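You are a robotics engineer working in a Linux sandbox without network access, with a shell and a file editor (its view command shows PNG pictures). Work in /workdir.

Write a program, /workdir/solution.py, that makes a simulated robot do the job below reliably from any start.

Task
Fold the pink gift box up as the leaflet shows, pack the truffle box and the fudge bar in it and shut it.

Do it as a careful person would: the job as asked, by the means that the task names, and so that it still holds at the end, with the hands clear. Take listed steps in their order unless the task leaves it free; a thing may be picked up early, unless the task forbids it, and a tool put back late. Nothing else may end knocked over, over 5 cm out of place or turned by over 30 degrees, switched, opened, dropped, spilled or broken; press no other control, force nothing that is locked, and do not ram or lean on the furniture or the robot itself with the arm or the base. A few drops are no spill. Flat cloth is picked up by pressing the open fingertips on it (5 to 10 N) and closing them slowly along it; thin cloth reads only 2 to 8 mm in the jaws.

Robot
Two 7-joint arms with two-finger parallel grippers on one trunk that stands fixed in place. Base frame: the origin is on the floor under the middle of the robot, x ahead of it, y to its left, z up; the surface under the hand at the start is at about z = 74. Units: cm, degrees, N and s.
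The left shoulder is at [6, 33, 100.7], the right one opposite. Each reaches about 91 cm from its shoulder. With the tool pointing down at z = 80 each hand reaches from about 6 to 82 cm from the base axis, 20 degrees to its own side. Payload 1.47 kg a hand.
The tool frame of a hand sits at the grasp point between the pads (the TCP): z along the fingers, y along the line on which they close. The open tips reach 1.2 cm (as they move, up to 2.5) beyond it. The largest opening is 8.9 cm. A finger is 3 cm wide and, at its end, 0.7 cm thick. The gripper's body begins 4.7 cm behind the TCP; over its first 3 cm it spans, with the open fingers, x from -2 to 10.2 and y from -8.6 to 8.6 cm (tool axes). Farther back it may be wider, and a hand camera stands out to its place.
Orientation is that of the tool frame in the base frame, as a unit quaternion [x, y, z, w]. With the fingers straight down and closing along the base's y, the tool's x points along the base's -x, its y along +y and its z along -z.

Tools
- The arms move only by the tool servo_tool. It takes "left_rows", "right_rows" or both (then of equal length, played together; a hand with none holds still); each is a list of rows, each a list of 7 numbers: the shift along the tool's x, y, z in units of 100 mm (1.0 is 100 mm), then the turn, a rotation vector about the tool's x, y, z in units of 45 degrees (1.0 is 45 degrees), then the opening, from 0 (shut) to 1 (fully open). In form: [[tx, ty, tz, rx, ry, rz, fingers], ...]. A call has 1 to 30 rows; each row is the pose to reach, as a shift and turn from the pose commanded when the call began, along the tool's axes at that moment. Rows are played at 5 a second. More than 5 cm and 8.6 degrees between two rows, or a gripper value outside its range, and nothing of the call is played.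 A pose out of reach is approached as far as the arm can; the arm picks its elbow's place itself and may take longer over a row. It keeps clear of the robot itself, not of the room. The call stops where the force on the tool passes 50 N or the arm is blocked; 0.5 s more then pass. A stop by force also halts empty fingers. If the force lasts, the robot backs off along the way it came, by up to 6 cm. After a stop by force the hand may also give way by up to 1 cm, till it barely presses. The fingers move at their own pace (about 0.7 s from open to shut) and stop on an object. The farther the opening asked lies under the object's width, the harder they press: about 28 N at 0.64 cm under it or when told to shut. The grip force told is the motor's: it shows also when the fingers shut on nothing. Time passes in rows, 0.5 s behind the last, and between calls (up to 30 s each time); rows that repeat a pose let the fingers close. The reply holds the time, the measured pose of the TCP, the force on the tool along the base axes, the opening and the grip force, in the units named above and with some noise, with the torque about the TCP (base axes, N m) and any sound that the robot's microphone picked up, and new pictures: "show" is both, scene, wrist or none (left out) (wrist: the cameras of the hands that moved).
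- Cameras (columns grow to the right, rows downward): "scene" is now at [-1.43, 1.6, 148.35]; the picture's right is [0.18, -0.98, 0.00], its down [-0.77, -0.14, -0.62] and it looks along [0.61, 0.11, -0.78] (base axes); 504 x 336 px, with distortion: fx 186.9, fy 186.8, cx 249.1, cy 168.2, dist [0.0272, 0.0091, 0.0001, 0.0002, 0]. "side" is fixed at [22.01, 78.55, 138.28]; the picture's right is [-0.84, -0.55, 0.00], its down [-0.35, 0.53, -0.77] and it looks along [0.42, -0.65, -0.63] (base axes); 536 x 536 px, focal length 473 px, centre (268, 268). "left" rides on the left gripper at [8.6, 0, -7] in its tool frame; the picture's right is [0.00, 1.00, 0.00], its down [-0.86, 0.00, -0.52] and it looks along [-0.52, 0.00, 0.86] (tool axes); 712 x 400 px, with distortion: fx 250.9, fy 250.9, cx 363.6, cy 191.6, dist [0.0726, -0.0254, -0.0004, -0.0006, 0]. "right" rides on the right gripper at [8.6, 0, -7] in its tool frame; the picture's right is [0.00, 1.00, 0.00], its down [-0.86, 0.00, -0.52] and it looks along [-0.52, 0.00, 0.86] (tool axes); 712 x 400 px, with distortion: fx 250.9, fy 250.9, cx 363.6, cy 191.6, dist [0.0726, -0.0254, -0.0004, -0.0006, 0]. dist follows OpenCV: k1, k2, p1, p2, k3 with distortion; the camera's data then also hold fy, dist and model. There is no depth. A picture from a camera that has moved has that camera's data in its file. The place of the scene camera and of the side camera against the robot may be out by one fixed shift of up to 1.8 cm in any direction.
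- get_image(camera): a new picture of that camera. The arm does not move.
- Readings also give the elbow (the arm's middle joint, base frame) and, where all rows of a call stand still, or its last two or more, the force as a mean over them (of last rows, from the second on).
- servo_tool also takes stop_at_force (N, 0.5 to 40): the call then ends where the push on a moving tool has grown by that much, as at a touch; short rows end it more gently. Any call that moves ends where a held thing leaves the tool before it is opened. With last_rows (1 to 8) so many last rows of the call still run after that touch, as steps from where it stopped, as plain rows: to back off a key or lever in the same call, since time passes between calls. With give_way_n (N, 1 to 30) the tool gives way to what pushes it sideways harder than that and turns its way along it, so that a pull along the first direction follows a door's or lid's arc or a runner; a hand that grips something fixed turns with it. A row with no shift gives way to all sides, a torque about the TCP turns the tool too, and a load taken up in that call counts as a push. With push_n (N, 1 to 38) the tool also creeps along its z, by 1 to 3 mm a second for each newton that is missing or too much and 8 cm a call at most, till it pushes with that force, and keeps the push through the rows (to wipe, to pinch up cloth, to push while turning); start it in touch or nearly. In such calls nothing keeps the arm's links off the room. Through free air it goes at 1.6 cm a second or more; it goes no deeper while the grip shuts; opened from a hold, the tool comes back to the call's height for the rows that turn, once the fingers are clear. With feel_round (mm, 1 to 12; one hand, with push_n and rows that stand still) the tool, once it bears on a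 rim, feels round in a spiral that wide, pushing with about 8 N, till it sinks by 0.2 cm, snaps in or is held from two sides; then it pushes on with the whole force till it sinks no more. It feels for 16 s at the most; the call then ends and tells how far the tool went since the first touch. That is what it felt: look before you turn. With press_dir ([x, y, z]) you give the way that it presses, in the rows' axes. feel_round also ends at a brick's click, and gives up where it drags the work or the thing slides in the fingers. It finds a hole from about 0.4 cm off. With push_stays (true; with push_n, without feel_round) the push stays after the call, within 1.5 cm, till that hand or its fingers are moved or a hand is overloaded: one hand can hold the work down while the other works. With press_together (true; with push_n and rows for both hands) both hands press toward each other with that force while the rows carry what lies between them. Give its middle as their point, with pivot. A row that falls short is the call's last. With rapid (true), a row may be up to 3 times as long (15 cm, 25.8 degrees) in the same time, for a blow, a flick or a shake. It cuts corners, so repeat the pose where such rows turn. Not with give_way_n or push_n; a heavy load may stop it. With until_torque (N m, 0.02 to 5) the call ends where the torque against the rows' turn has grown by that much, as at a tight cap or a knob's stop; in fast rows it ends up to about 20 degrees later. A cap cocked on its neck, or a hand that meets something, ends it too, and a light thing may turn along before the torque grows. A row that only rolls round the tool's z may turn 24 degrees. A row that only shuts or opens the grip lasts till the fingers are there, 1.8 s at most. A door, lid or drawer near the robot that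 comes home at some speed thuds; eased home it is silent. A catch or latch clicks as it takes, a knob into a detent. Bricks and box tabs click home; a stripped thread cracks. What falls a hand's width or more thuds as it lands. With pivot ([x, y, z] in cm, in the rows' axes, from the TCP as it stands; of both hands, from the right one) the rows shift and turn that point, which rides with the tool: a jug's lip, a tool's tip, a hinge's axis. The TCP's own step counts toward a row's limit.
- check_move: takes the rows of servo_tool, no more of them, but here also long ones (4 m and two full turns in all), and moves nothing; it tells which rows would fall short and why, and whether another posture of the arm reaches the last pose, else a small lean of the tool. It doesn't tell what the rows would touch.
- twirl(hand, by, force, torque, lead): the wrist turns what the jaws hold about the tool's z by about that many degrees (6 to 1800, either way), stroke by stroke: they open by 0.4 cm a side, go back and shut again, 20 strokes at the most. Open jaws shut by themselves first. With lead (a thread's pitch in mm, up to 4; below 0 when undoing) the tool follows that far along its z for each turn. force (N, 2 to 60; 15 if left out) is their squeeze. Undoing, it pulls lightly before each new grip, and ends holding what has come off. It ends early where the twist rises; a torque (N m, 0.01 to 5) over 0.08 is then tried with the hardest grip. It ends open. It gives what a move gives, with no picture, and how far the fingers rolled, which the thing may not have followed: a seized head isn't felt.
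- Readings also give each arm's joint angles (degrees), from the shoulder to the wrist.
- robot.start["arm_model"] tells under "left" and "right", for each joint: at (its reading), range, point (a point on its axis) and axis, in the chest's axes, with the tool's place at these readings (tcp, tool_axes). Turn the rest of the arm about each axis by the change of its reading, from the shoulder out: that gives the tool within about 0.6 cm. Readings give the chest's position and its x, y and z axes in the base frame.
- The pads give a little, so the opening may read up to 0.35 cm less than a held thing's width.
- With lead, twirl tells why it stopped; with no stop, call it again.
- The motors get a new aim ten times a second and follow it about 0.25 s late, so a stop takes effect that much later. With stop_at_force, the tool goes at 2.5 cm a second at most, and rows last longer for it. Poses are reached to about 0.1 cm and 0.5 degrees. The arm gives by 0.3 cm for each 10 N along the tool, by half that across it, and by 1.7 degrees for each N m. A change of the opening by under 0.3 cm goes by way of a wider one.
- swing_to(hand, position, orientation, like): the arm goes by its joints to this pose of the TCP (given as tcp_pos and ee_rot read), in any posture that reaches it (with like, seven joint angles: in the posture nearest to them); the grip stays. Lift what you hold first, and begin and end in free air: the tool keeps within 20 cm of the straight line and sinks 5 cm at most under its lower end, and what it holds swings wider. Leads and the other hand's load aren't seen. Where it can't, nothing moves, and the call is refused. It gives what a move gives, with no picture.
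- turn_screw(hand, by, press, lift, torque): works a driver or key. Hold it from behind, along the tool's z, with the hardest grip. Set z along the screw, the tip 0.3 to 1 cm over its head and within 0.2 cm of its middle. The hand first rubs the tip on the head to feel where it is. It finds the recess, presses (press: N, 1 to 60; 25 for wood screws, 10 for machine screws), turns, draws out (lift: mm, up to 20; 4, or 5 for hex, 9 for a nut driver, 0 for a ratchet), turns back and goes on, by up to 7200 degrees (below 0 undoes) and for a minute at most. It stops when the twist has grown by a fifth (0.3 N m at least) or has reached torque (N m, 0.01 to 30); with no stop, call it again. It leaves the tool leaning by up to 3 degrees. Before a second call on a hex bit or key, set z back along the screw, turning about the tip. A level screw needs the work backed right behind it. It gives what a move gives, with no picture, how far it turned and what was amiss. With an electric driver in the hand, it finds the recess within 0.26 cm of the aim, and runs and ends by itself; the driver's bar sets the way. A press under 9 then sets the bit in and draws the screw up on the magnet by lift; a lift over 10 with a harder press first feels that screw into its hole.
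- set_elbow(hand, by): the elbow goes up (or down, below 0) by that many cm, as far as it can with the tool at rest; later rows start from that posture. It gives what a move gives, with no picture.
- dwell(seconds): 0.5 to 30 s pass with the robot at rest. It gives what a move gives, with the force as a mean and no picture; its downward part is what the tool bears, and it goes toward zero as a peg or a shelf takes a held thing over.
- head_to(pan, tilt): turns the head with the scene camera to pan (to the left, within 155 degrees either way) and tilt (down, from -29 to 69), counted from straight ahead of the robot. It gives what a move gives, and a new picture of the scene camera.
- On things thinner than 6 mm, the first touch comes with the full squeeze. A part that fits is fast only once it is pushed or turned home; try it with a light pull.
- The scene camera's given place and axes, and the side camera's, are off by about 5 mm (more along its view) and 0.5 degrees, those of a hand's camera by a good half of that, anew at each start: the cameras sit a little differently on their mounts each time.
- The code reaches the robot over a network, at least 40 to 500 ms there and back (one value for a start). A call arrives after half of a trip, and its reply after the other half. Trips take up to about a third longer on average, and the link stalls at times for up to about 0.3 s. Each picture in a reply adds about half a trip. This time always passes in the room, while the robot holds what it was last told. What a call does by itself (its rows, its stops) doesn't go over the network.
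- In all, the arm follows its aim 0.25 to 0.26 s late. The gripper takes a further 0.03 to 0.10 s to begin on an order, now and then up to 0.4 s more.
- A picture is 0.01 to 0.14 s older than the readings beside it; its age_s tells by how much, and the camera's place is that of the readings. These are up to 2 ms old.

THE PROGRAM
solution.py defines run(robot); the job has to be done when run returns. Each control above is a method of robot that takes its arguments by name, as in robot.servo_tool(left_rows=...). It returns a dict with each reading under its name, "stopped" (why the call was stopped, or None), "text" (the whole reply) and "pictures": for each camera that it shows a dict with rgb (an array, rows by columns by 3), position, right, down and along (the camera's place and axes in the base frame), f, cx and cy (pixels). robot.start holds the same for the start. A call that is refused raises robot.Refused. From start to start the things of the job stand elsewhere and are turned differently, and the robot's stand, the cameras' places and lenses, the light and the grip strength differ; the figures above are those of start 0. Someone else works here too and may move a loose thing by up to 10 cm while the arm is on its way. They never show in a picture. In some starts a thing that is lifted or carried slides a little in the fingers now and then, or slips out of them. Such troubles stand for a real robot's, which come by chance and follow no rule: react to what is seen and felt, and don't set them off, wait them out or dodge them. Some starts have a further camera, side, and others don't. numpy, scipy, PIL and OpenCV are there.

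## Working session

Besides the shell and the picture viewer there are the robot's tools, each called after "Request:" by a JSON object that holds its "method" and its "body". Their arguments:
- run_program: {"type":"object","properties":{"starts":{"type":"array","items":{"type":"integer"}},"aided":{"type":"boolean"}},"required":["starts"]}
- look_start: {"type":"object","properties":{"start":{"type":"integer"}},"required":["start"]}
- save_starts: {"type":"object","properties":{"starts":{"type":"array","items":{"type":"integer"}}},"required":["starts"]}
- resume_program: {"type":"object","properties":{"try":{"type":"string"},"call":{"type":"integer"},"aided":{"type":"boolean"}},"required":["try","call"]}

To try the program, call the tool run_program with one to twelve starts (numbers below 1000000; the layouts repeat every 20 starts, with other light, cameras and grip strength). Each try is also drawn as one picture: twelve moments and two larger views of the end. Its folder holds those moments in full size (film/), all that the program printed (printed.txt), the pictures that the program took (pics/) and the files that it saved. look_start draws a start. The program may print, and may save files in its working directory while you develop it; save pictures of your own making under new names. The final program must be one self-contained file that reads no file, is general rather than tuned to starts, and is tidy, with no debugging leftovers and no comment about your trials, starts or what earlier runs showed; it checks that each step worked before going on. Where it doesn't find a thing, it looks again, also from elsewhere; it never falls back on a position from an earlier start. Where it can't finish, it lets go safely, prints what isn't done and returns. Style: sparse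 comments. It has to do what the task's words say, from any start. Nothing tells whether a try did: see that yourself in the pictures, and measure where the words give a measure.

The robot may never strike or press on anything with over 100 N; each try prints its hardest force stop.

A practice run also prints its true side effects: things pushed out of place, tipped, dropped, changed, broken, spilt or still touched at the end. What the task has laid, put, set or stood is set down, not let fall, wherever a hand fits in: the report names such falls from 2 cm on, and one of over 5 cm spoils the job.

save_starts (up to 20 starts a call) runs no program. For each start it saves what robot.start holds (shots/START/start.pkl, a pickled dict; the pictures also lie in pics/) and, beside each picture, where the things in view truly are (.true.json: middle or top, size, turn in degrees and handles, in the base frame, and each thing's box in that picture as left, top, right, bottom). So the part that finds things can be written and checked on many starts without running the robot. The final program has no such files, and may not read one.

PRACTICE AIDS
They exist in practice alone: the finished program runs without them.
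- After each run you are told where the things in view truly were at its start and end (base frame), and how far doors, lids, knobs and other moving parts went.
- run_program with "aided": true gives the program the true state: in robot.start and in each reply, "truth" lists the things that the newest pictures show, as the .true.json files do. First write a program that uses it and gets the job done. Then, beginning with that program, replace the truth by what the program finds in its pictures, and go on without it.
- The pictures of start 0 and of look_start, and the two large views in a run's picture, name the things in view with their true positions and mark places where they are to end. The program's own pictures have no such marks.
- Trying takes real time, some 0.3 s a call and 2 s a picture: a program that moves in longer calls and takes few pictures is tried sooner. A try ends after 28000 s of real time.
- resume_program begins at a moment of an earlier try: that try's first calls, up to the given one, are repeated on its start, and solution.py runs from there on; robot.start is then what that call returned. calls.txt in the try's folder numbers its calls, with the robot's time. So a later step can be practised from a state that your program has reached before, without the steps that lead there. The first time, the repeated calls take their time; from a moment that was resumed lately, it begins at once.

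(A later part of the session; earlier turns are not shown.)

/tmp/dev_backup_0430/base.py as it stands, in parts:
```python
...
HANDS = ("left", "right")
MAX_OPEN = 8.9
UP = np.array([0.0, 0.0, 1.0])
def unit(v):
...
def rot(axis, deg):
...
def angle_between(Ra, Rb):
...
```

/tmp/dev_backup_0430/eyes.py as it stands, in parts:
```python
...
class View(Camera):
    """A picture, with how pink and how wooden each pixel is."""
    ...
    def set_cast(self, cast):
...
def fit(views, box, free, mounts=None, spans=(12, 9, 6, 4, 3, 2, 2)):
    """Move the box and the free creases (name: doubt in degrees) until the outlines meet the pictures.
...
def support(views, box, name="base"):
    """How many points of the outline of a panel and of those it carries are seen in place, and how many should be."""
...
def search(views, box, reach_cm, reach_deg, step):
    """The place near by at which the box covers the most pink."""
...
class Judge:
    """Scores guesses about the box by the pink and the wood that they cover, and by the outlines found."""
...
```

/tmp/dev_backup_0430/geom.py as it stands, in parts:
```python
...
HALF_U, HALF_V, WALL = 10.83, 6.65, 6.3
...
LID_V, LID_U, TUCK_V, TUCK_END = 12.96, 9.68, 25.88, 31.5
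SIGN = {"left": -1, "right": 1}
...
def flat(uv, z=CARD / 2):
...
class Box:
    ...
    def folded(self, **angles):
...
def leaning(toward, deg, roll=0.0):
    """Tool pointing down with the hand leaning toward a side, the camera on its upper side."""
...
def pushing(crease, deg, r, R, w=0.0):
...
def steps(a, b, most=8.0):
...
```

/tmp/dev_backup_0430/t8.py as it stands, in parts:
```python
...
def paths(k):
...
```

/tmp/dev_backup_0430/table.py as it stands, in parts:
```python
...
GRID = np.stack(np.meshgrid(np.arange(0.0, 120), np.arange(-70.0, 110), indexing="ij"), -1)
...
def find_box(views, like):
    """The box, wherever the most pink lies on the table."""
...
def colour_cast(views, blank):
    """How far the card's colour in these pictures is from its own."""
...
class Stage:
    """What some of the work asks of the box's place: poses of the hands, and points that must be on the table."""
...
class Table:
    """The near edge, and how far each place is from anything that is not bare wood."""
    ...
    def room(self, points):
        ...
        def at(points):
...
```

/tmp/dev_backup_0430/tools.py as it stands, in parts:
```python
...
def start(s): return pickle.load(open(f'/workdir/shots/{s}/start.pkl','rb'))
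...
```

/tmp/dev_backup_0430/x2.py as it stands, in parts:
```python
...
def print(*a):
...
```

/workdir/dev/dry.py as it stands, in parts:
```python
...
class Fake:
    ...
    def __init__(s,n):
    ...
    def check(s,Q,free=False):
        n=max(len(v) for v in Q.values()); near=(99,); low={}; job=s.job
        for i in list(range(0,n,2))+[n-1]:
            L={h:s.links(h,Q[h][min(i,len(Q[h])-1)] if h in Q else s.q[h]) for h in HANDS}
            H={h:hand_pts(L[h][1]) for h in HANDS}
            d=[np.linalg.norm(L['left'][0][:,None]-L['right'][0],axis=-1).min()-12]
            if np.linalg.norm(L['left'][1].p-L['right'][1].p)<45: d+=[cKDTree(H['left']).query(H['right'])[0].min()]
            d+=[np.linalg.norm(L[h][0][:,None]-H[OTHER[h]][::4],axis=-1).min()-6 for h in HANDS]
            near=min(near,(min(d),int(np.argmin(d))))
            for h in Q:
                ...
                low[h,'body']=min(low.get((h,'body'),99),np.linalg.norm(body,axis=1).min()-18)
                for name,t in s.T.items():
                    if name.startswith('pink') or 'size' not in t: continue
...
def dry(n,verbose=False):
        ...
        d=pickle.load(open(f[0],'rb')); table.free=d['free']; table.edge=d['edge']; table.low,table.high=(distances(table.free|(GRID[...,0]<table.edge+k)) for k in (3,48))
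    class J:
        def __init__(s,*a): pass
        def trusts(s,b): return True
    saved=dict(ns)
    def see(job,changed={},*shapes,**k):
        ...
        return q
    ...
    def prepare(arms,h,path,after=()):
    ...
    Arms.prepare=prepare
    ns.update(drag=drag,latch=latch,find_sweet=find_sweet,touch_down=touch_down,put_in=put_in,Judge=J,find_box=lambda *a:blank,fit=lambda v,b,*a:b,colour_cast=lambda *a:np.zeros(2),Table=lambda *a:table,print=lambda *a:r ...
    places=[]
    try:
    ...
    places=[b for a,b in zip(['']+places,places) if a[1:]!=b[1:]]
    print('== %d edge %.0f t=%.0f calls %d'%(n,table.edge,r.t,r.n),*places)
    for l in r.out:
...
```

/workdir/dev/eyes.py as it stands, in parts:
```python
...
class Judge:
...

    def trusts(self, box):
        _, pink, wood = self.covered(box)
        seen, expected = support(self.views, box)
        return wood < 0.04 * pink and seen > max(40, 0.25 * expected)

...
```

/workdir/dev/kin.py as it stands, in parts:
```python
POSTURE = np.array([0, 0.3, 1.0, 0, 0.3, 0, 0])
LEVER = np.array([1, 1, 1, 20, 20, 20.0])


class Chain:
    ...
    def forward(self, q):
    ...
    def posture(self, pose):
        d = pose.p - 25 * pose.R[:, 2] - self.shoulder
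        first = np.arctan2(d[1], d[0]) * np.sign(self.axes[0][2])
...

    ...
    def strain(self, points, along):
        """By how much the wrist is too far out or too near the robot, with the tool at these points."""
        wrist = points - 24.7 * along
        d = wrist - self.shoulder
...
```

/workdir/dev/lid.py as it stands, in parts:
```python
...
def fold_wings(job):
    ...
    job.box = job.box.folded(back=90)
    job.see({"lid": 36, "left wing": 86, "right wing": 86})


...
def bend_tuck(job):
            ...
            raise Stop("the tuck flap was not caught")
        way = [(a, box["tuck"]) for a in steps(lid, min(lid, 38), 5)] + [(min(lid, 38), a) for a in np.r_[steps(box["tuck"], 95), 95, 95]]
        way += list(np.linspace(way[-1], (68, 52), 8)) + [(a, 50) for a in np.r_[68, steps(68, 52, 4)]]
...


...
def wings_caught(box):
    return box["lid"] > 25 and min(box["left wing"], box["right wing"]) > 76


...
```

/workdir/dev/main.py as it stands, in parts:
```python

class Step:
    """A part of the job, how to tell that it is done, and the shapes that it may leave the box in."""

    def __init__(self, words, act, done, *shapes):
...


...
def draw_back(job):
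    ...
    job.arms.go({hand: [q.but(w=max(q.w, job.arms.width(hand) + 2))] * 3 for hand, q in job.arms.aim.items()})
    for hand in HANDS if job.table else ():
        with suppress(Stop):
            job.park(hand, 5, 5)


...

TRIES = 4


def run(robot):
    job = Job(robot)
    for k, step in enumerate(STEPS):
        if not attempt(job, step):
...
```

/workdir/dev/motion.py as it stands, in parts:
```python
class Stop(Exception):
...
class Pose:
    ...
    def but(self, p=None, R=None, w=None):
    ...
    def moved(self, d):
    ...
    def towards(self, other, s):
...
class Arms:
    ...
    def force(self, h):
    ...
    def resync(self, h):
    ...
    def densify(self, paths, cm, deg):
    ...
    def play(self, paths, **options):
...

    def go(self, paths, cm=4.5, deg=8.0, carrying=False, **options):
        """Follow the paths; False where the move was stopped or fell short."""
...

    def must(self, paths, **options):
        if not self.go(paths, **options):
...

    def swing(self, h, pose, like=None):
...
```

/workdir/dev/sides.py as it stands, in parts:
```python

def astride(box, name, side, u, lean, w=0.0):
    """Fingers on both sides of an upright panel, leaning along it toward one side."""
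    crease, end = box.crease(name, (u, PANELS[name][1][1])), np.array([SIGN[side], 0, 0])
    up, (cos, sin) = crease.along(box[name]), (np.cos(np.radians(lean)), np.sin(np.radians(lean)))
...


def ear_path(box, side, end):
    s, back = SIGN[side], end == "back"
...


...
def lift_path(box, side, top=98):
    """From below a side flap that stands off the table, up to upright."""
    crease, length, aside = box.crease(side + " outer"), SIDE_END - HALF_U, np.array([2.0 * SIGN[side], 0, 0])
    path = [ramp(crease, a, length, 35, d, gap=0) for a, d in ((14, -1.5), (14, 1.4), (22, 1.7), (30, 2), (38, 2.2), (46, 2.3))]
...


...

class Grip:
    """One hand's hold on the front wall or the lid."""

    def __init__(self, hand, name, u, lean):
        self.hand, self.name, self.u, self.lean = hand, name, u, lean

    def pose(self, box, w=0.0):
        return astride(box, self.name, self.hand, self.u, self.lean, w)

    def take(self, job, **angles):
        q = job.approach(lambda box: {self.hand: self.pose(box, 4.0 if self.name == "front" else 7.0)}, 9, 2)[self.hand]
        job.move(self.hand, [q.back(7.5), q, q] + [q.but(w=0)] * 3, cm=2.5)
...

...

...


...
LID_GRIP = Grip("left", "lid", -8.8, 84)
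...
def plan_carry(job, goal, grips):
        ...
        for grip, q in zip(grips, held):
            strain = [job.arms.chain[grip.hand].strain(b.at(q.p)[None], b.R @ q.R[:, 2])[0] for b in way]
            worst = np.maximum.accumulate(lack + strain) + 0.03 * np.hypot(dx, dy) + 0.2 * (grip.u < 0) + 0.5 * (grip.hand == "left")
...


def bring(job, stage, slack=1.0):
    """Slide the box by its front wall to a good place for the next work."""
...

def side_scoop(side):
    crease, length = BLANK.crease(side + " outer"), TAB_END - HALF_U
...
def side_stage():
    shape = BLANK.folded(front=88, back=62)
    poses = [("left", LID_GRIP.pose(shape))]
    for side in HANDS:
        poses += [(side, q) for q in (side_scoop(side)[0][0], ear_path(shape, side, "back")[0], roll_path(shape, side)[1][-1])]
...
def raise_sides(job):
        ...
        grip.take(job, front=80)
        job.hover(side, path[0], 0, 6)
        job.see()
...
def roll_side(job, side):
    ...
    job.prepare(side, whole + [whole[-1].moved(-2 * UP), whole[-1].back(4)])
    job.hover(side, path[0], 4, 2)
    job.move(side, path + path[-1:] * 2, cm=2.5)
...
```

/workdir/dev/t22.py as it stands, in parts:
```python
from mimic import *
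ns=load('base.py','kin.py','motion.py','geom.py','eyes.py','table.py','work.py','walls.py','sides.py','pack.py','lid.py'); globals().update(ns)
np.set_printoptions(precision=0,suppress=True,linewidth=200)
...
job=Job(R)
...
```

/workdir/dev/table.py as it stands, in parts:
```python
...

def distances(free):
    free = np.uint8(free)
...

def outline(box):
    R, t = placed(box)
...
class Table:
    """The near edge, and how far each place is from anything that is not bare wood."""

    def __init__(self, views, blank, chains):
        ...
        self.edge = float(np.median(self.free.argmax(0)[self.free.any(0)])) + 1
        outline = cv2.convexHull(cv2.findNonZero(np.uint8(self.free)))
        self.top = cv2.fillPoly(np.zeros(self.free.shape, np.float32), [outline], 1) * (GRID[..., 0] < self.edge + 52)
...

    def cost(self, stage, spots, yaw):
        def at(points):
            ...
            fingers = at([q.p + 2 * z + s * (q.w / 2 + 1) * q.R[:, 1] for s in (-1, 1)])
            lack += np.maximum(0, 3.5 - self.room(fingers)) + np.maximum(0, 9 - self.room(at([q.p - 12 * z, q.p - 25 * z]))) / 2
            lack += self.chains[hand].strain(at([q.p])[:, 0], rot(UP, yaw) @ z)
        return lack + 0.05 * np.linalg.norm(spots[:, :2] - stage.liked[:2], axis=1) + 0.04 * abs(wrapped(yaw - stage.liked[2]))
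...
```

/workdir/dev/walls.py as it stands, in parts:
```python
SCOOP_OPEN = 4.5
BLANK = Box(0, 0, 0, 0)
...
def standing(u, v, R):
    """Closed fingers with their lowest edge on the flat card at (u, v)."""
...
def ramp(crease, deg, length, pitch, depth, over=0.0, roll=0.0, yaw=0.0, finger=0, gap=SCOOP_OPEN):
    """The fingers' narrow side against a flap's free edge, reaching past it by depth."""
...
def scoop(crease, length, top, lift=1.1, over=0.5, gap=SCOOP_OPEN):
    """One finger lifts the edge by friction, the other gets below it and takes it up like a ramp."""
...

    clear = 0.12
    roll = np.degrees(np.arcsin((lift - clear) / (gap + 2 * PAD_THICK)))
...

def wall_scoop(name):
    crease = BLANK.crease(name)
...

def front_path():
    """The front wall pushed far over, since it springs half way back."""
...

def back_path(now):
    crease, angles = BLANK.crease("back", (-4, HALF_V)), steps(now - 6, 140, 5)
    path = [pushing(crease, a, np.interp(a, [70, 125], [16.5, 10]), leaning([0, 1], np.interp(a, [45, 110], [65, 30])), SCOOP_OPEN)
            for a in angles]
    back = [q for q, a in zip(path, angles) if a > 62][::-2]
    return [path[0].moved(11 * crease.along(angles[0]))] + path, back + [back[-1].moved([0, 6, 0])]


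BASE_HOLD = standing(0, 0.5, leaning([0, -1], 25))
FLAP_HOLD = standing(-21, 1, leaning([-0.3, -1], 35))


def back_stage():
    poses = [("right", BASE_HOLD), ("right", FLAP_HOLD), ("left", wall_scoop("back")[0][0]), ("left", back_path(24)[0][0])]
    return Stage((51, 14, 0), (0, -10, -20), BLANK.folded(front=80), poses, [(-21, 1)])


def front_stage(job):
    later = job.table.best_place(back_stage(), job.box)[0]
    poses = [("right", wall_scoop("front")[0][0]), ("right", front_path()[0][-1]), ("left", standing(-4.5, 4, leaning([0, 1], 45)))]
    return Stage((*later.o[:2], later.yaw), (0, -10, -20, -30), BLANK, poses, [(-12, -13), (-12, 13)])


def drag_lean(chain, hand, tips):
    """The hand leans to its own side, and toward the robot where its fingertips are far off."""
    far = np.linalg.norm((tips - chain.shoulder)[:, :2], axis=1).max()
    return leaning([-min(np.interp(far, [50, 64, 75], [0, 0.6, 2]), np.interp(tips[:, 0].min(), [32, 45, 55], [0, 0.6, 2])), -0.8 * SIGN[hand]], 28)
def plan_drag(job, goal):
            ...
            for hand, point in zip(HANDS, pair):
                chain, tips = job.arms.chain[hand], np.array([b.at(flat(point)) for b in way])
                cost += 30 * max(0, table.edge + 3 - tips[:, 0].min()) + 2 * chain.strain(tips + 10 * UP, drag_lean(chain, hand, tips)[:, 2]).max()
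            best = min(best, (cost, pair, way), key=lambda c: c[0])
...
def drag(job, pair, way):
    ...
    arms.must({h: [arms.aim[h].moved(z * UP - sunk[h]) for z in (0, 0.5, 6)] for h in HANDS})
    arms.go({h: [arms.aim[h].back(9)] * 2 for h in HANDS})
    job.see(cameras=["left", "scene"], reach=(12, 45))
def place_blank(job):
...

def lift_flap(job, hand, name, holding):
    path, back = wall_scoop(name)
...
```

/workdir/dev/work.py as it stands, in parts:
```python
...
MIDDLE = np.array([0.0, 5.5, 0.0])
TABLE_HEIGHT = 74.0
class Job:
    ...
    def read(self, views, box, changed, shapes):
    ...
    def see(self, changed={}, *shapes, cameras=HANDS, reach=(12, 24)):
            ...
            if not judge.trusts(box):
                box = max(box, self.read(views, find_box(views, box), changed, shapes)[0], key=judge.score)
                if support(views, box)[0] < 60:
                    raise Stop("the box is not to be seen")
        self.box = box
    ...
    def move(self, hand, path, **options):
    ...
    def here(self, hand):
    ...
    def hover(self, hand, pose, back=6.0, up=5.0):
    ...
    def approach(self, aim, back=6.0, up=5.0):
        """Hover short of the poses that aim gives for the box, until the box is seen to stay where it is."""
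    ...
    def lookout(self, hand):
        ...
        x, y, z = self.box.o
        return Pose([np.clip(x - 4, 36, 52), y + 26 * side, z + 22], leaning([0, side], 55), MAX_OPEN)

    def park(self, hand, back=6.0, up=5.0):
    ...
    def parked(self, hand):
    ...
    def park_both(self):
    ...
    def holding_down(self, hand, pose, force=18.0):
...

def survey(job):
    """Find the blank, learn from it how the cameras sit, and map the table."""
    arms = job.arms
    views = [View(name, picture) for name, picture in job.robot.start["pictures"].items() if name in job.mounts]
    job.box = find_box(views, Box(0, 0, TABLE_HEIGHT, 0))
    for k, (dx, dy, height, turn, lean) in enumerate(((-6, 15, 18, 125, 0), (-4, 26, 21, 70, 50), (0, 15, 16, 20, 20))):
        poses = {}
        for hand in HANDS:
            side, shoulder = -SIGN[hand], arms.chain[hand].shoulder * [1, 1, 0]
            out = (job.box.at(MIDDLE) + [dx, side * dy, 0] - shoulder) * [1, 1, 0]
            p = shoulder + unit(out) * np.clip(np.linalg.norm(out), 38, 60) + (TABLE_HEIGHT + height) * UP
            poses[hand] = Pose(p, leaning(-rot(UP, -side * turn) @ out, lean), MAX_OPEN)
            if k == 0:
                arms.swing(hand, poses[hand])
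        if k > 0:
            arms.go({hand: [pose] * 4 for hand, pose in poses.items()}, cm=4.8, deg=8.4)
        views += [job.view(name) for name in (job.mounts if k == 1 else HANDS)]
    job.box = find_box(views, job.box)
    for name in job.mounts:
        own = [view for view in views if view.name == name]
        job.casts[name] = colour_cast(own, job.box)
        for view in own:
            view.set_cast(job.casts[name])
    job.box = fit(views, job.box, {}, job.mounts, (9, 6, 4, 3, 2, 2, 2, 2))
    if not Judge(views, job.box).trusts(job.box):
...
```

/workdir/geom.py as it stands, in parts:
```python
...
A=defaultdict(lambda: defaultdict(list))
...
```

```bash
cd /workdir/dev; cp -r /workdir/dev /tmp/dev_backup_0535; python3 - <<'E'
import re
def sub(f,a,b,n=1):
    s=open(f).read(); assert s.count(a)>=1,(f,a); open(f,'w').write(s.replace(a,b) if n==0 else s.replace(a,b,n))
s=open('motion.py').read()
a=s.index('    def go(self'); b=s.index('    def must(')
s=s[:a]+'''    def trim(self, h):
        """In free air, the measured pose shows how far the robot's own aim has drifted from the one kept here."""
        if np.linalg.norm(self.force(h)) < 1.5:
            pose = self.pose(h).but(w=self.aim[h].w)
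            self.aim[h] = self.aim[h].towards(pose, 0.4 if np.linalg.norm(pose.p - self.aim[h].p) < 0.45 else 1)

    def short(self, h):
        miss = np.linalg.norm(self.pose(h).p - self.aim[h].p) + angle_between(self.pose(h).R, self.aim[h].R) / 4
        return h + " hand out of reach" in self.last["text"] and miss > 1.2

    def go(self, paths, cm=4.5, deg=8.0, carrying=False, **options):
        """Follow the paths; False where the move was stopped or fell short."""
        dense, elbows = self.densify({h: [v] if isinstance(v, Pose) else v for h, v in paths.items()}, cm, deg), [8]
        while len(next(iter(dense.values()))):
            n = min(30, len(next(iter(dense.values()))))
            while n > 1 and any(angle_between(self.aim[h].R, q.R) > 150 for h, v in dense.items() for q in v[:n]):
                n -= 1
            resting = {h: [q] for h, q in self.aim.items()}
            self.play({h: v[:n] for h, v in dense.items()}, **options)
            stopped, text, short = self.last["stopped"] or "", self.last["text"], list(filter(self.short, dense))
            if not (stopped or short):
                dense = {h: v[n:] for h, v in dense.items()}
                continue
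            for h in HANDS if stopped else short:
                self.resync(h)
            row = re.search(r"row (\\d+)", stopped or text[text.index("out of reach"):])
            if row and "held thing left" in stopped and not carrying:
                n = int(row.group(1))
            elif row and not stopped and "robot's body" in text and elbows:
                n, self.last = int(row.group(1)) - 1, self.robot.set_elbow(hand=short[0], by=elbows.pop())
            else:
                return False
            dense = self.densify({**resting, **{h: v[n:] or v[-1:] for h, v in dense.items()}}, cm, deg)
        for h in paths:
            self.trim(h)
        return True

'''+s[b:]
open('motion.py','w').write(s)

# table: wall
sub('table.py','''        outline = cv2.convexHull''','''        self.wall = GRID[0, -1, 1] - np.percentile(self.free[self.free.any(1), ::-1].argmax(1), 25)
        outline = cv2.convexHull''')
sub('table.py','"""The near edge, and how far each place is from anything that is not bare wood."""','"""The near edge, the left end at the wall, and how far each place is from anything that is not bare wood."""')
sub('table.py','''    def cost(self''','''    def overreach(self, points, along):
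        """By how much the wrist is too near the wall, with the tool at these points."""
        return np.maximum(0, (points - WRIST * along)[..., 1] + 9 - self.wall)

    def strain(self, hand, points, along):
        return self.chains[hand].strain(points, along) + 2 * self.overreach(points, along)

    def cost(self''')
sub('table.py','self.chains[hand].strain(at([q.p])[:, 0]','self.strain(hand, at([q.p])[:, 0]')
sub('kin.py','wrist = points - 24.7 * along','wrist = points - WRIST * along')
sub('kin.py','LEVER = np.array([1, 1, 1, 20, 20, 20.0])','LEVER = np.array([1, 1, 1, 20, 20, 20.0])\nWRIST = 24.7')
sub('kin.py','d = pose.p - 25 * pose.R[:, 2]','d = pose.p - WRIST * pose.R[:, 2]')
sub('table.py','''def distances(free):''','''def calibrate(job, views):
    """Find the blank, and take each camera's colour cast from it."""
    job.box = find_box(views, job.box)
    for name in job.mounts:
        own = [view for view in views if view.name == name]
        job.casts[name] = job.casts[name] + colour_cast(own, job.box)
        for view in own:
            view.set_cast(job.casts[name])


def distances(free):''')
s=open('work.py').read()
a=s.index('def survey(job)')
s=s[:a]+'''def survey(job):
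    """Find the blank, learn from it how the cameras sit, and map the table."""
    arms, job.box = job.arms, Box(0, 0, TABLE_HEIGHT, 0)
    views = [View(name, job.robot.start["pictures"][name], cast=job.casts[name]) for name in job.mounts]
    calibrate(job, views)
    table = Table(views, job.box, arms.chain)
    for k, (dx, dy, height, turn, lean) in enumerate(((-6, 15, 18, 125, 0), (-4, 26, 21, 70, 50), (0, 15, 16, 20, 20))):
        poses = {}
        for hand in HANDS:
            side, shoulder = -SIGN[hand], arms.chain[hand].shoulder * [1, 1, 0]
            out = (job.box.at(MIDDLE) + [dx, side * dy, 0] - shoulder) * [1, 1, 0]
            p, R = shoulder + unit(out) * np.clip(np.linalg.norm(out), 38, 60), leaning(-rot(UP, -side * turn) @ out, lean)
            poses[hand] = Pose(p + [0, -min(table.overreach(p, R[:, 2]), 12), TABLE_HEIGHT + height], R, MAX_OPEN)
            if k == 0:
                arms.swing(hand, poses[hand])
        if k > 0:
            arms.go({hand: [pose] * 4 for hand, pose in poses.items()}, cm=4.8, deg=8.4)
        views += [job.view(name) for name in (job.mounts if k == 1 else HANDS)]
    calibrate(job, views)
    job.box = fit(views, job.box, {}, job.mounts, (9, 6, 4, 3, 2, 2, 2, 2))
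    if not Judge(views, job.box).trusts(job.box):
        raise Stop("the flat box was not found")
    job.table = Table(views, job.box, arms.chain)
'''
open('work.py','w').write(s)
sub('work.py','''        return Pose([np.clip(x - 4, 36, 52), y + 26 * side, z + 22], leaning([0, side], 55), MAX_OPEN)
''','''        far = Pose([np.clip(x - 4, 36, 52), y + 26 * side, z + 22], leaning([0, side], 55), MAX_OPEN)
        near = Pose(far.p - [0, 5 * side, 0], leaning([0, side], 35), MAX_OPEN)
        return far.towards(near, min(1, self.table.overreach(far.p, far.R[:, 2]) / 11))
''')
sub('work.py','''                box = max(box, self.read(views, find_box(views, box), changed, shapes)[0], key=judge.score)
                if support(views, box)[0] < 60:
                    raise Stop("the box is not to be seen")''','''                box = max(box, self.read(views, find_box(views, box), changed, shapes)[0], key=judge.score)
                if not judge.trusts(box, 0.1):
                    raise Stop("the box is not to be seen as it should be")''')
sub('eyes.py','def trusts(self, box):','def trusts(self, box, stray=0.04):')
sub('eyes.py','wood < 0.04 * pink','wood < stray * pink')

# move astride/Grip to walls.py
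s=open('sides.py').read()
a=s.index('def astride'); b=s.index('def ear_path'); astride=s[a:b]; s=s[:a]+s[b:]
a=s.index('class Grip'); b=s.index('def side_scoop'); grip=s[a:b]; s=s[:a]+s[b:]
grip=grip.replace('job.arms.chain[grip.hand].strain(b.at','table.strain(grip.hand, b.at')
open('sides.py','w').write(s)
open('grips.py','w').write('\n\n'+astride+grip.rstrip()+'\n')
sub('sides.py','''    poses = [("left", LID_GRIP.pose(shape))]
''','''    poses = [("left", LID_GRIP.pose(shape).back(8)), ("left", lift_path(shape, "left")[0].back(2))]
''')
sub('sides.py','job.hover(side, path[0], 4, 2)','job.hover(side, path[0], 2, 4)')
sub('grips.py','else 7.0)}, 9, 2)','else 7.0)}, 8, 2)')

s=open('walls.py').read()
a=s.index('def wall_scoop'); b=s.index('def front_path')
s=s[:a]+'''def front_scoop():
    crease = BLANK.crease("front")
    return scoop(crease, WALL, 75), [ramp(crease, a, WALL, 35, depth) for a, depth in ((55, 1.5), (42, 1.5), (32, 1.0), (32, -1.5))]


'''+s[b:]
s=s.replace('wall_scoop("front")','front_scoop()')
a=s.index('def back_path'); b=s.index('def front_stage')
s=s[:a]+'''def back_path(now):
    """From below the edge of the raised lid, the back wall pushed far over."""
    crease, length, angles = BLANK.crease("back", (-3.5, HALF_V)), TUCK_END - HALF_V, steps(64, 141, 5)
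    under = [(now - 8, -1), (now - 8, 1.6)] + [(a, 2.2) for a in steps(now - 4, 55, 5)]
    over = [pushing(crease, a, np.interp(a, [64, 90, 125], [21, 15, 10]), leaning([0, 1], np.interp(a, [64, 80, 110], [35, 40, 30])), SCOOP_OPEN)
            for a in angles]
    return [ramp(crease, a, length, 35, depth) for a, depth in under] + over, over[-2::-2] + [over[0].moved([0, 6, 0])]


BACK_HOLD = standing(-3, HALF_V + 1.8, leaning([0, 1], 55))
FLAP_HOLD = standing(-21, 1, leaning([-0.3, -1], 35))
TIP_GRIP = Grip("right", "front", 4, 0)


def tipped(deg):
    """The hand on the front wall, with the base tipped up about the back wall's crease."""
    q, o, R = TIP_GRIP.pose(BLANK.folded(front=88 - 0.45 * deg)), BLANK.crease("back").o, rot([-1, 0, 0], deg)
    return Pose(o + R @ (q.p - o), R @ q.R, 0)


def back_stage():
    poses = [("right", tipped(0)), ("right", tipped(54)), ("right", FLAP_HOLD), ("left", BACK_HOLD), ("left", back_path(24)[0][0])]
    return Stage((51, 14, 0), (0, -10, -20), BLANK.folded(front=80), poses, [(-21, 1)])


'''+s[b:]
a=s.index('def lift_flap')
s=s[:a]+'''def scoop_front(job):
    path, back, hold = *front_scoop(), standing(0, 0.5, leaning(job.box.R[1], 40))
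    job.prepare("right", path + back + sum(front_path(), []))
    job.approach(lambda box: {"left": hold, "right": path[0]})
    with job.holding_down("left", hold):
        job.see()
        job.move("right", [path[0].moved(UP)])
        job.move("right", path + path[-1:] * 3)
        job.move("right", back, cm=2)


def raise_front(job):
    path, back = front_path()
    if job.box["front"] < 22:
        place_blank(job)
        job.park_both()
        scoop_front(job)
    else:
        job.approach(lambda box: {"left": standing(-4.5, 4, leaning(box.R[1], 45)), "right": path[0]})
    with job.holding_down("left", standing(-4.5, 4, leaning(job.box.R[1], 45))):
        job.see({"front": 33})
        if job.box["front"] < 22:
            raise Stop("the front wall stayed flat")
        job.move("right", path + path[-1:] * 3)
        job.move("right", back)
    job.park_both()
    job.see({"front": 82, "left front ear": -32, "right front ear": -32})


def break_back(job):
    """Lifting the lid could bend the lid's own crease, so the base is tipped up against the back wall held down."""
    rest, off = job.box["front"], tipped(0).but(w=4.5)
    away, (path, back) = [off] * 3 + [off.moved([0, -1, 7])], back_path(26)
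    job.prepare("right", [tipped(a) for a in (0, 54, 0)] + away + [FLAP_HOLD.back(6).moved(5 * UP), FLAP_HOLD])
    job.prepare("left", [BACK_HOLD, BACK_HOLD.moved(8 * UP), path[0].moved(6 * UP), *path, *back])
    TIP_GRIP.take(job, front=88)
    job.hover("left", BACK_HOLD)
    with job.holding_down("left", BACK_HOLD, 17):
        job.move("right", [tipped(a) for a in np.r_[steps(0, 54, 4), 54, 54, steps(54, 27, 6)]])
    job.move("left", [BACK_HOLD.moved([0, 6, 8]), path[0].moved(6 * UP)])
    job.move("right", [tipped(a) for a in np.r_[steps(27, 0, 5), 0]] + away)
    job.box = job.box.folded(front=rest)
    job.hover("right", FLAP_HOLD)


def raise_back(job):
    bring(job, back_stage())
    if job.box["back"] < 17:
        break_back(job)
    else:
        job.approach(lambda box: {"right": FLAP_HOLD, "left": back_path(box["back"])[0][0]}, 0, 7)
    with job.holding_down("right", FLAP_HOLD, 16):
        job.see({"back": 26})
        if job.box["back"] < 17:
            raise Stop("the back wall stayed flat")
        path, back = back_path(job.box["back"])
        job.move("left", path + path[-1:] * 3)
        job.move("left", back)
    job.park_both()
    job.box = job.box.folded(lid=0)
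    job.see({"back": 66})
'''
s=s.replace('clear = 0.12','clear = 0.04')
s=s.replace('''                cost += 30 * max(0, table.edge + 3 - tips[:, 0].min()) + 2 * chain.strain(tips + 10 * UP, drag_lean(chain, hand, tips)[:, 2]).max()''','''                along = drag_lean(job.arms.chain[hand], hand, tips)[:, 2]
                cost += 30 * max(0, table.edge + 3 - tips[:, 0].min()) + 2 * table.strain(hand, tips + 10 * UP, along).max()''')
s=s.replace('''                chain, tips = job.arms.chain[hand], np.array([b.at(flat(point)) for b in way])''','''                tips = np.array([b.at(flat(point)) for b in way])''')
s=s.replace('arms.go({h: [arms.aim[h].back(9)] * 2 for h in HANDS})','arms.go({h: [arms.aim[h].moved(8 * UP)] * 2 for h in HANDS})')
open('walls.py','w').write(s)
sub('lid.py','return box["lid"] > 25 and min(box["left wing"], box["right wing"]) > 76','return box["lid"] > 19 and min(box["left wing"], box["right wing"]) > 72')
sub('lid.py','''steps(lid, min(lid, 38), 5)] + [(min(lid, 38), a) for a''','''steps(lid, 37, 5)] + [(37, a) for a''')
sub('lid.py','job.see({"lid": 36, "left wing": 86, "right wing": 86})','job.see({"lid": 32, "left wing": 84, "right wing": 84})')
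sub('main.py','''    for hand in HANDS if job.table else ():
        with suppress(Stop):
            job.park(hand, 5, 5)''','''    for hand, (back, up) in product(HANDS if job.table else (), ((5, 5), (0, 9))):
        with suppress(Stop):
            if not job.parked(hand):
                job.park(hand, back, up)''')
sub('main.py','\n\nTRIES = 4\n','')
sub('main.py','\n\nclass Step:','\n\nTRIES = 4\n\n\nclass Step:')
for f in ('mk','dry.py','t22.py'):
    s=open(f).read(); s=s.replace("work.py walls.py","work.py grips.py walls.py").replace("'work.py','walls.py'","'work.py','grips.py','walls.py'"); open(f,'w').write(s)
s=open('dry.py').read()
s=s.replace("""                for name,t in s.T.items():""","""                P=s.ch[h].forward(Q[h][min(i,len(Q[h])-1)])[3]; low[h,'WALL']=min(low.get((h,'WALL'),99),s.wall-6.5-max(P[3:5,1].max(),A[6,1]-0.8))
                for name,t in s.T.items():""")
s=s.replace("    class J:","    r.wall=table.wall\n    class J:").replace("def trusts(s,b)","def trusts(s,b,*a)").replace("colour_cast=lambda *a:np.zeros(2)","colour_cast=lambda *a:np.zeros(2)")
s=s.replace("print('== %d edge %.0f t","print('== %d edge %.0f wall %.0f t").replace("(n,table.edge,r.t","(n,table.edge,table.wall,r.t")
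open('dry.py','w').write(s)
E
grep -n "SWEEP" eyes.py | head -3; tail -12 main.py; nproc; time OMP_NUM_THREADS=1 python3 dry.py 9 15 -v
```

```text
4:SWEEP = {"front": (0, 100), "back": (0, 95), "ear": (-60, 100), "outer": (0, 95), "top": (0, 90), "inner": (0, 100),
10:    return [{name: angle} for angle in steps(*SWEEP[name.split()[-1]], 5)]
        except (Stop, job.robot.Refused) as trouble:
            print(f"{step.words}: {trouble}")
            draw_back(job)
    return False


def run(robot):
    job = Job(robot)
    for k, step in enumerate(STEPS):
        if not attempt(job, step):
            return print("Not done:", ", ".join(rest.words for rest in STEPS[k:]))
    print("The box is folded, packed and shut.")
2
== 9 edge 33 wall 84 t=693 calls 245 0(57,33,-53) 1(51,22,-13) 2(51,16,-0) 3(43,30,-90) 9(53,18,-80)
      drag -> (51,22,-13)
   prepare prepare<break_back<raise_b right 10654.1 -> 291.1 [-65, -5, 72, 132, 69, 66, -124]
   61 break_back<raise_back: r miss 7.4/0.0 step j3 32 sig 0.6 [51, 61, -13, 41, 2, 87, -137]
   83 fold_ears: r sig 1.4 [64, 43, -2, 94, 111, -7, -101]
   96 fold_ears: l limit j7 [-22, 7, -1, 146, 75, 42, -139]
   121 raise_sides: NEAR r:marble slab 0.4
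   122 raise_sides: NEAR r:marble slab 0.0
      prepare prepare<roll_side right 83.6 -> 8.7 [98, -14, -59, 140, 73, 31, -114]
   143 latch<roll_side: NEAR r:body 0.8
   144 park<roll_side: NEAR r:body -0.3
      prepare prepare<roll_side left 32.0 -> 2.3 [-98, 28, 53, 103, 16, 97, -133]
      truffle box by right
   179 park<park_both<pack: r miss 21.9/21.7 [60, 72, 0, 1, -25, 125, 56]
      fudge bar by right
   204 park<park_both<bring<fold_wings<cl: NEAR l:WALL -1.6
      prepare prepare<fold_wings<close_u left 88.6 -> 7.5 [11, 30, -58, 102, 57, 111, -149]
      prepare prepare<fold_wings<close_u right 24.7 -> 24.7 [5, 2, 6, 129, 67, 60, -121]
== 15 edge 34 wall 69 t=620 calls 218 0(48,7,-73) 1(57,0,0) 3(49,15,-90) 9(51,13,-75)
      drag -> (57,0,0)
      prepare prepare<break_back<raise_b right 22.7 -> 22.7 [-8, 9, -7, 119, 55, 80, -129]
   32 break_back<raise_back: r miss 1.5/0.0 sig 0.2 [44, 43, -18, 75, 1, 70, -150]
      prepare prepare<roll_side left 135.7 -> 2.9 [-83, 11, 51, 119, 35, 86, -133]
      prepare pick_up<pack right 27.7 -> 6.7 [49, 12, -73, 109, 45, 88, -125]
      truffle box by right
      fudge bar by right
      prepare prepare<fold_wings<close_u left 34.6 -> 7.4 [-72, 9, 39, 119, 37, 88, -135]
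      prepare prepare<fold_wings<close_u right 197.7 -> 8.6 [29, -3, -25, 134, 63, 64, -124]
real	0m54.993s
user	0m53.984s
sys	0m0.547s
```

```bash
cd /workdir/dev; python3 - <<'E'
def sub(f,a,b,n=1):
    s=open(f).read(); assert s.count(a)>=1,(f,a); open(f,'w').write(s.replace(a,b) if n==0 else s.replace(a,b,n))
sub('grips.py','''    def __init__(self, hand, name, u, lean):
        self.hand, self.name, self.u, self.lean = hand, name, u, lean''','''    def __init__(self, hand, name, u, lean, side=None):
        self.hand, self.name, self.u, self.lean, self.side = hand, name, u, lean, side or hand''')
sub('grips.py','astride(box, self.name, self.hand, self.u','astride(box, self.name, self.side, self.u')
sub('grips.py','else 7.0)}, 8, 2)','else 7.0)}, 7.5, 2)')
sub('walls.py','TIP_GRIP = Grip("right", "front", 4, 0)','TIP_GRIP = Grip("right", "front", -4, 22, "left")')
sub('walls.py','88 - 0.45 * deg','88 - 0.85 * deg')
sub('walls.py','BACK_HOLD = standing(-3,','BACK_HOLD = standing(2,')
sub('sides.py','LID_GRIP.pose(shape).back(8)), ("left", lift_path(shape, "left")[0].back(2))]','LID_GRIP.pose(shape).back(7.5))]')
sub('sides.py','np.array([2.0 * SIGN[side], 0, 0])','np.array([SIGN[side], 0, 0])')
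sub('sides.py','job.hover(side, path[0], 2, 4)','job.hover(side, path[0], 0, 6)')
sub('table.py','self.chains[hand].strain(points, along) + 2 * self.overreach(points, along)','self.chains[hand].strain(points, along) + rising(self.overreach(points, along))')
sub('table.py','lack += np.maximum(0, 3.5 - self.room(fingers)) + np','lack += rising(3.5 - self.room(fingers)) + np')
sub('table.py','def outline(box):','''def rising(lack):
    return np.maximum(0, lack) * (1 + lack / 2)


def outline(box):''')
E
cat dl.py; (OMP_NUM_THREADS=1 python3 dry.py 9 5 13 -v > /tmp/d1.txt &  OMP_NUM_THREADS=1 python3 dry.py 15 14 17 -v > /tmp/d2.txt; wait); cat /tmp/d1.txt /tmp/d2.txt | grep -v " by \|drag ->"
```

```text
import pickle,sys,numpy as np
for n,w,h,D in pickle.load(open('/tmp/dry%s.pkl'%sys.argv[1],'rb')):
    if int(sys.argv[2])<=n<=int(sys.argv[3]) and np.abs(D-D[0]).max()>8:
        k=int(sys.argv[4]) if len(sys.argv)>4 else 99
        print(n,w[:24],h[0],*[np.round(d).astype(int).tolist() for d in list(D[k:-1:k])+[D[-1]]])
== 9 edge 33 wall 84 t=642 calls 227 0(57,33,-53) 1(51,22,-13) 2(56,15,0) 3(43,32,-90) 9(53,18,-80)
      prepare prepare<break_back<raise_b right 18.6 -> 18.6 [4, 6, 2, 123, 64, 64, -122]
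      prepare prepare<fold_ears right 16.1 -> 16.1 [52, -5, -13, 137, 82, 39, -116]
   67 fold_ears: r sig 0.8 [65, 44, -2, 95, 87, -8, -76]
   80 fold_ears: l limit j7 [-22, 8, -4, 144, 73, 44, -139]
   105 raise_sides: NEAR r:marble slab 1.0
   106 raise_sides: NEAR r:marble slab 0.9
      prepare prepare<roll_side right 19.8 -> 19.8 [39, -5, -1, 137, 83, 40, -117]
   121 roll_side: r sig 1.3 [120, 53, -64, 112, 58, 17, 35]
   125 latch<roll_side: NEAR r:body 0.8
   126 park<roll_side: NEAR r:body -0.3
      prepare prepare<roll_side left 27.7 -> 2.3 [-98, 27, 53, 103, 14, 96, -134]
   prepare pick_up<pack right 35.1 -> 35.1 [22, 2, -1, 136, -29, 17, 44]
   157 put_in<put_in<pack: r step j4 25 sig 1.1 [69, 71, 7, 30, -34, 72, 79]
   158 put_in<put_in<pack: r miss 0.5/0.3 sig 0.3 [72, 84, -21, 19, -6, 68, 73]
   159 touch_down<let_go<put_in<put_in<pa: r miss 0.5/0.5 sig 0.5 [73, 82, -22, 26, -5, 64, 74]
   160 let_go<put_in<put_in<pack: r miss 1.5/1.3 sig 0.3 [73, 76, -27, 18, 0, 77, 68]
   161 park<park_both<pack: r miss 20.4/20.4 [62, 70, -117, 5, 90, 128, 51]
   162 park<park_both<pack: swing wide right off 34 sink 0
   186 park<park_both<bring<fold_wings<cl: NEAR l:WALL -1.4
      prepare prepare<fold_wings<close_u left 93.4 -> 7.5 [11, 30, -58, 102, 57, 111, -149]
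      prepare prepare<fold_wings<close_u right 19.8 -> 19.8 [10, 2, 1, 129, 67, 61, -121]
== 5 edge 38 wall 86 t=653 calls 230 0(58,23,-91) 1(57,13,-13) 2(61,14,0) 3(48,24,-90) 9(51,13,-75)
   56 hover<approach<take<bring<fold_ear: l miss 1.2/0.0 [24, 44, 6, 65, -12, 76, 32]
      prepare prepare<fold_ears right 15.5 -> 15.5 [11, -4, 11, 136, 74, 53, -119]
   107 raise_sides: NEAR r:marble slab 0.1
   108 raise_sides: NEAR r:marble slab 0.0
      prepare prepare<roll_side right 20.8 -> 20.8 [23, -4, -1, 136, 74, 52, -119]
   123 roll_side: r sig 1.1 [66, 33, -4, 97, 128, -26, -68]
      prepare prepare<roll_side left 59.2 -> 2.9 [-90, 28, 53, 105, 22, 92, -130]
      prepare pick_up<pack right 16.4 -> 16.4 [2, 4, -21, 110, 37, 83, -120]
      prepare pick_up<pack right 25.8 -> 25.8 [9, -15, 5, 154, -31, 17, 50]
      prepare prepare<fold_wings<close_u left 34.2 -> 7.6 [-69, 13, 39, 117, 38, 87, -133]
      prepare prepare<fold_wings<close_u right 32.5 -> 8.6 [29, -3, -25, 134, 63, 64, -124]
== 13 edge 20 wall 78 t=633 calls 225 0(45,22,-9) 2(50,14,-0) 3(43,25,-90) 9(51,13,-75)
      prepare prepare<scoop_front<raise_ right 17.7 -> 17.7 [49, -11, -27, 143, 70, 48, -118]
   32 park<park_both<bring<raise_back: NEAR l:WALL -1.0
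      prepare prepare<break_back<raise_b right 117.5 -> 8.7 [-67, -13, 68, 135, 72, 75, -127]
   44 hover<break_back<raise_back: NEAR r:body 0.8
   45 raise_back: NEAR r:body 0.6
   49 raise_back: NEAR r:body 0.9
   50 park<park_both<raise_back: NEAR r:body 0.4
   88 set<take<raise_sides: r sig 1.0 [39, 32, 30, 116, 84, -6, -120]
   102 raise_sides: NEAR r:marble slab 1.3
   103 raise_sides: NEAR r:marble slab 1.1
      prepare prepare<roll_side right 16.1 -> 16.1 [31, -12, -3, 144, 77, 48, -118]
   118 roll_side: r sig 1.3 [88, 34, -28, 98, 151, -23, -81]
   122 latch<roll_side: NEAR r:body 0.8
   123 park<roll_side: NEAR r:body -0.3
      prepare prepare<roll_side left 18.4 -> 18.4 [-67, 10, 20, 114, 29, 96, -143]
      prepare pick_up<pack right 27.4 -> 9.1 [55, 20, -83, 108, 51, 94, -130]
      prepare pick_up<pack right 190.7 -> 9.5 [55, 20, -83, 108, 51, 94, -130]
   182 park<park_both<bring<fold_wings<cl: NEAR l:WALL -1.5
      prepare prepare<fold_wings<close_u left 31.2 -> 7.6 [-69, 13, 39, 117, 38, 87, -133]
      prepare prepare<fold_wings<close_u right 88.6 -> 8.6 [29, -3, -25, 134, 63, 64, -124]
== 15 edge 34 wall 69 t=656 calls 233 0(48,7,-73) 1(53,12,0) 2(57,12,0) 3(50,14,-90) 9(51,13,-75)
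      prepare prepare<break_back<raise_b right 46.4 -> 7.1 [67, 17, -72, 122, 73, 81, -128]
      prepare prepare<roll_side left 73.4 -> 3.5 [-82, 14, 51, 118, 35, 86, -132]
      prepare pick_up<pack right 25.1 -> 6.2 [49, 12, -73, 109, 45, 88, -125]
      prepare prepare<fold_wings<close_u left 32.8 -> 7.5 [-71, 12, 39, 117, 38, 88, -134]
      prepare prepare<fold_wings<close_u right 202.1 -> 8.6 [29, -3, -25, 134, 63, 64, -124]
== 14 edge 27 wall 86 t=646 calls 226 0(46,27,-115) 1(51,14,-0) 3(44,24,-90) 9(51,13,-75)
      prepare prepare<break_back<raise_b right 112.2 -> 8.8 [-68, -8, 70, 133, 70, 71, -126]
   51 park<park_both<raise_back: NEAR r:body 1.4
   89 set<take<raise_sides: r sig 1.2 [38, 31, 28, 117, 85, -4, -121]
   103 raise_sides: NEAR r:marble slab 1.4
   104 raise_sides: NEAR r:marble slab 1.4
      prepare prepare<roll_side right 15.5 -> 15.5 [28, -11, -3, 143, 75, 49, -119]
   119 roll_side: r sig 1.3 [87, 33, -28, 99, 152, -22, -83]
   124 park<roll_side: NEAR r:body 0.7
      prepare prepare<roll_side left 21.3 -> 21.3 [-58, 14, 10, 110, 32, 100, -144]
   138 latch<roll_side: l sig 1.2 [-39, -22, 49, 166, 59, 14, -44]
      prepare pick_up<pack right 28.0 -> 28.0 [5, 4, -25, 110, 37, 83, -120]
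   151 put_in<put_in<pack: r sig 1.0 [96, 17, -41, 144, 53, -3, -23]
      prepare pick_up<pack right 87.5 -> 19.6 [67, -28, -55, 152, -65, 31, 66]
   168 touch_down<pick_up<pack: r step j3 31 sig 1.4 [37, 12, -32, 141, -123, -2, 133]
   170 put_in<put_in<pack: r step j7 38 [81, 35, -22, 96, -20, 40, 78]
      prepare prepare<fold_wings<close_u left 27.2 -> 7.6 [-69, 13, 39, 117, 38, 87, -133]
      prepare prepare<fold_wings<close_u right 100.2 -> 8.6 [29, -3, -25, 134, 63, 64, -124]
== 17 edge 23 wall 79 t=620 calls 220 0(51,15,9) 1(50,14,-0) 3(44,23,-90) 9(51,13,-75)
      prepare prepare<break_back<raise_b right 140.0 -> 8.7 [-67, -13, 68, 135, 72, 74, -127]
   38 hover<break_back<raise_back: NEAR r:body 0.8
   39 raise_back: NEAR r:body 0.6
   43 raise_back: NEAR r:body 0.9
   44 park<park_both<raise_back: NEAR r:body 0.4
   71 fold_ears: l limit j7 [-4, 6, -6, 148, 87, 36, -138]
   82 set<take<raise_sides: r sig 1.5 [41, 29, 24, 118, 92, -1, -126]
   112 roll_side: r sig 1.4 [89, 32, -32, 101, 157, -21, -88]
   117 park<roll_side: NEAR r:body 0.7
      prepare prepare<roll_side left 29.9 -> 2.7 [-95, 19, 52, 113, 25, 94, -136]
   177 park<park_both<bring<fold_wings<cl: NEAR l:WALL -0.8
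      prepare prepare<fold_wings<close_u left 31.8 -> 7.6 [-69, 13, 39, 117, 38, 87, -133]
      prepare prepare<fold_wings<close_u right 38.8 -> 8.6 [29, -3, -25, 134, 63, 64, -124]
```

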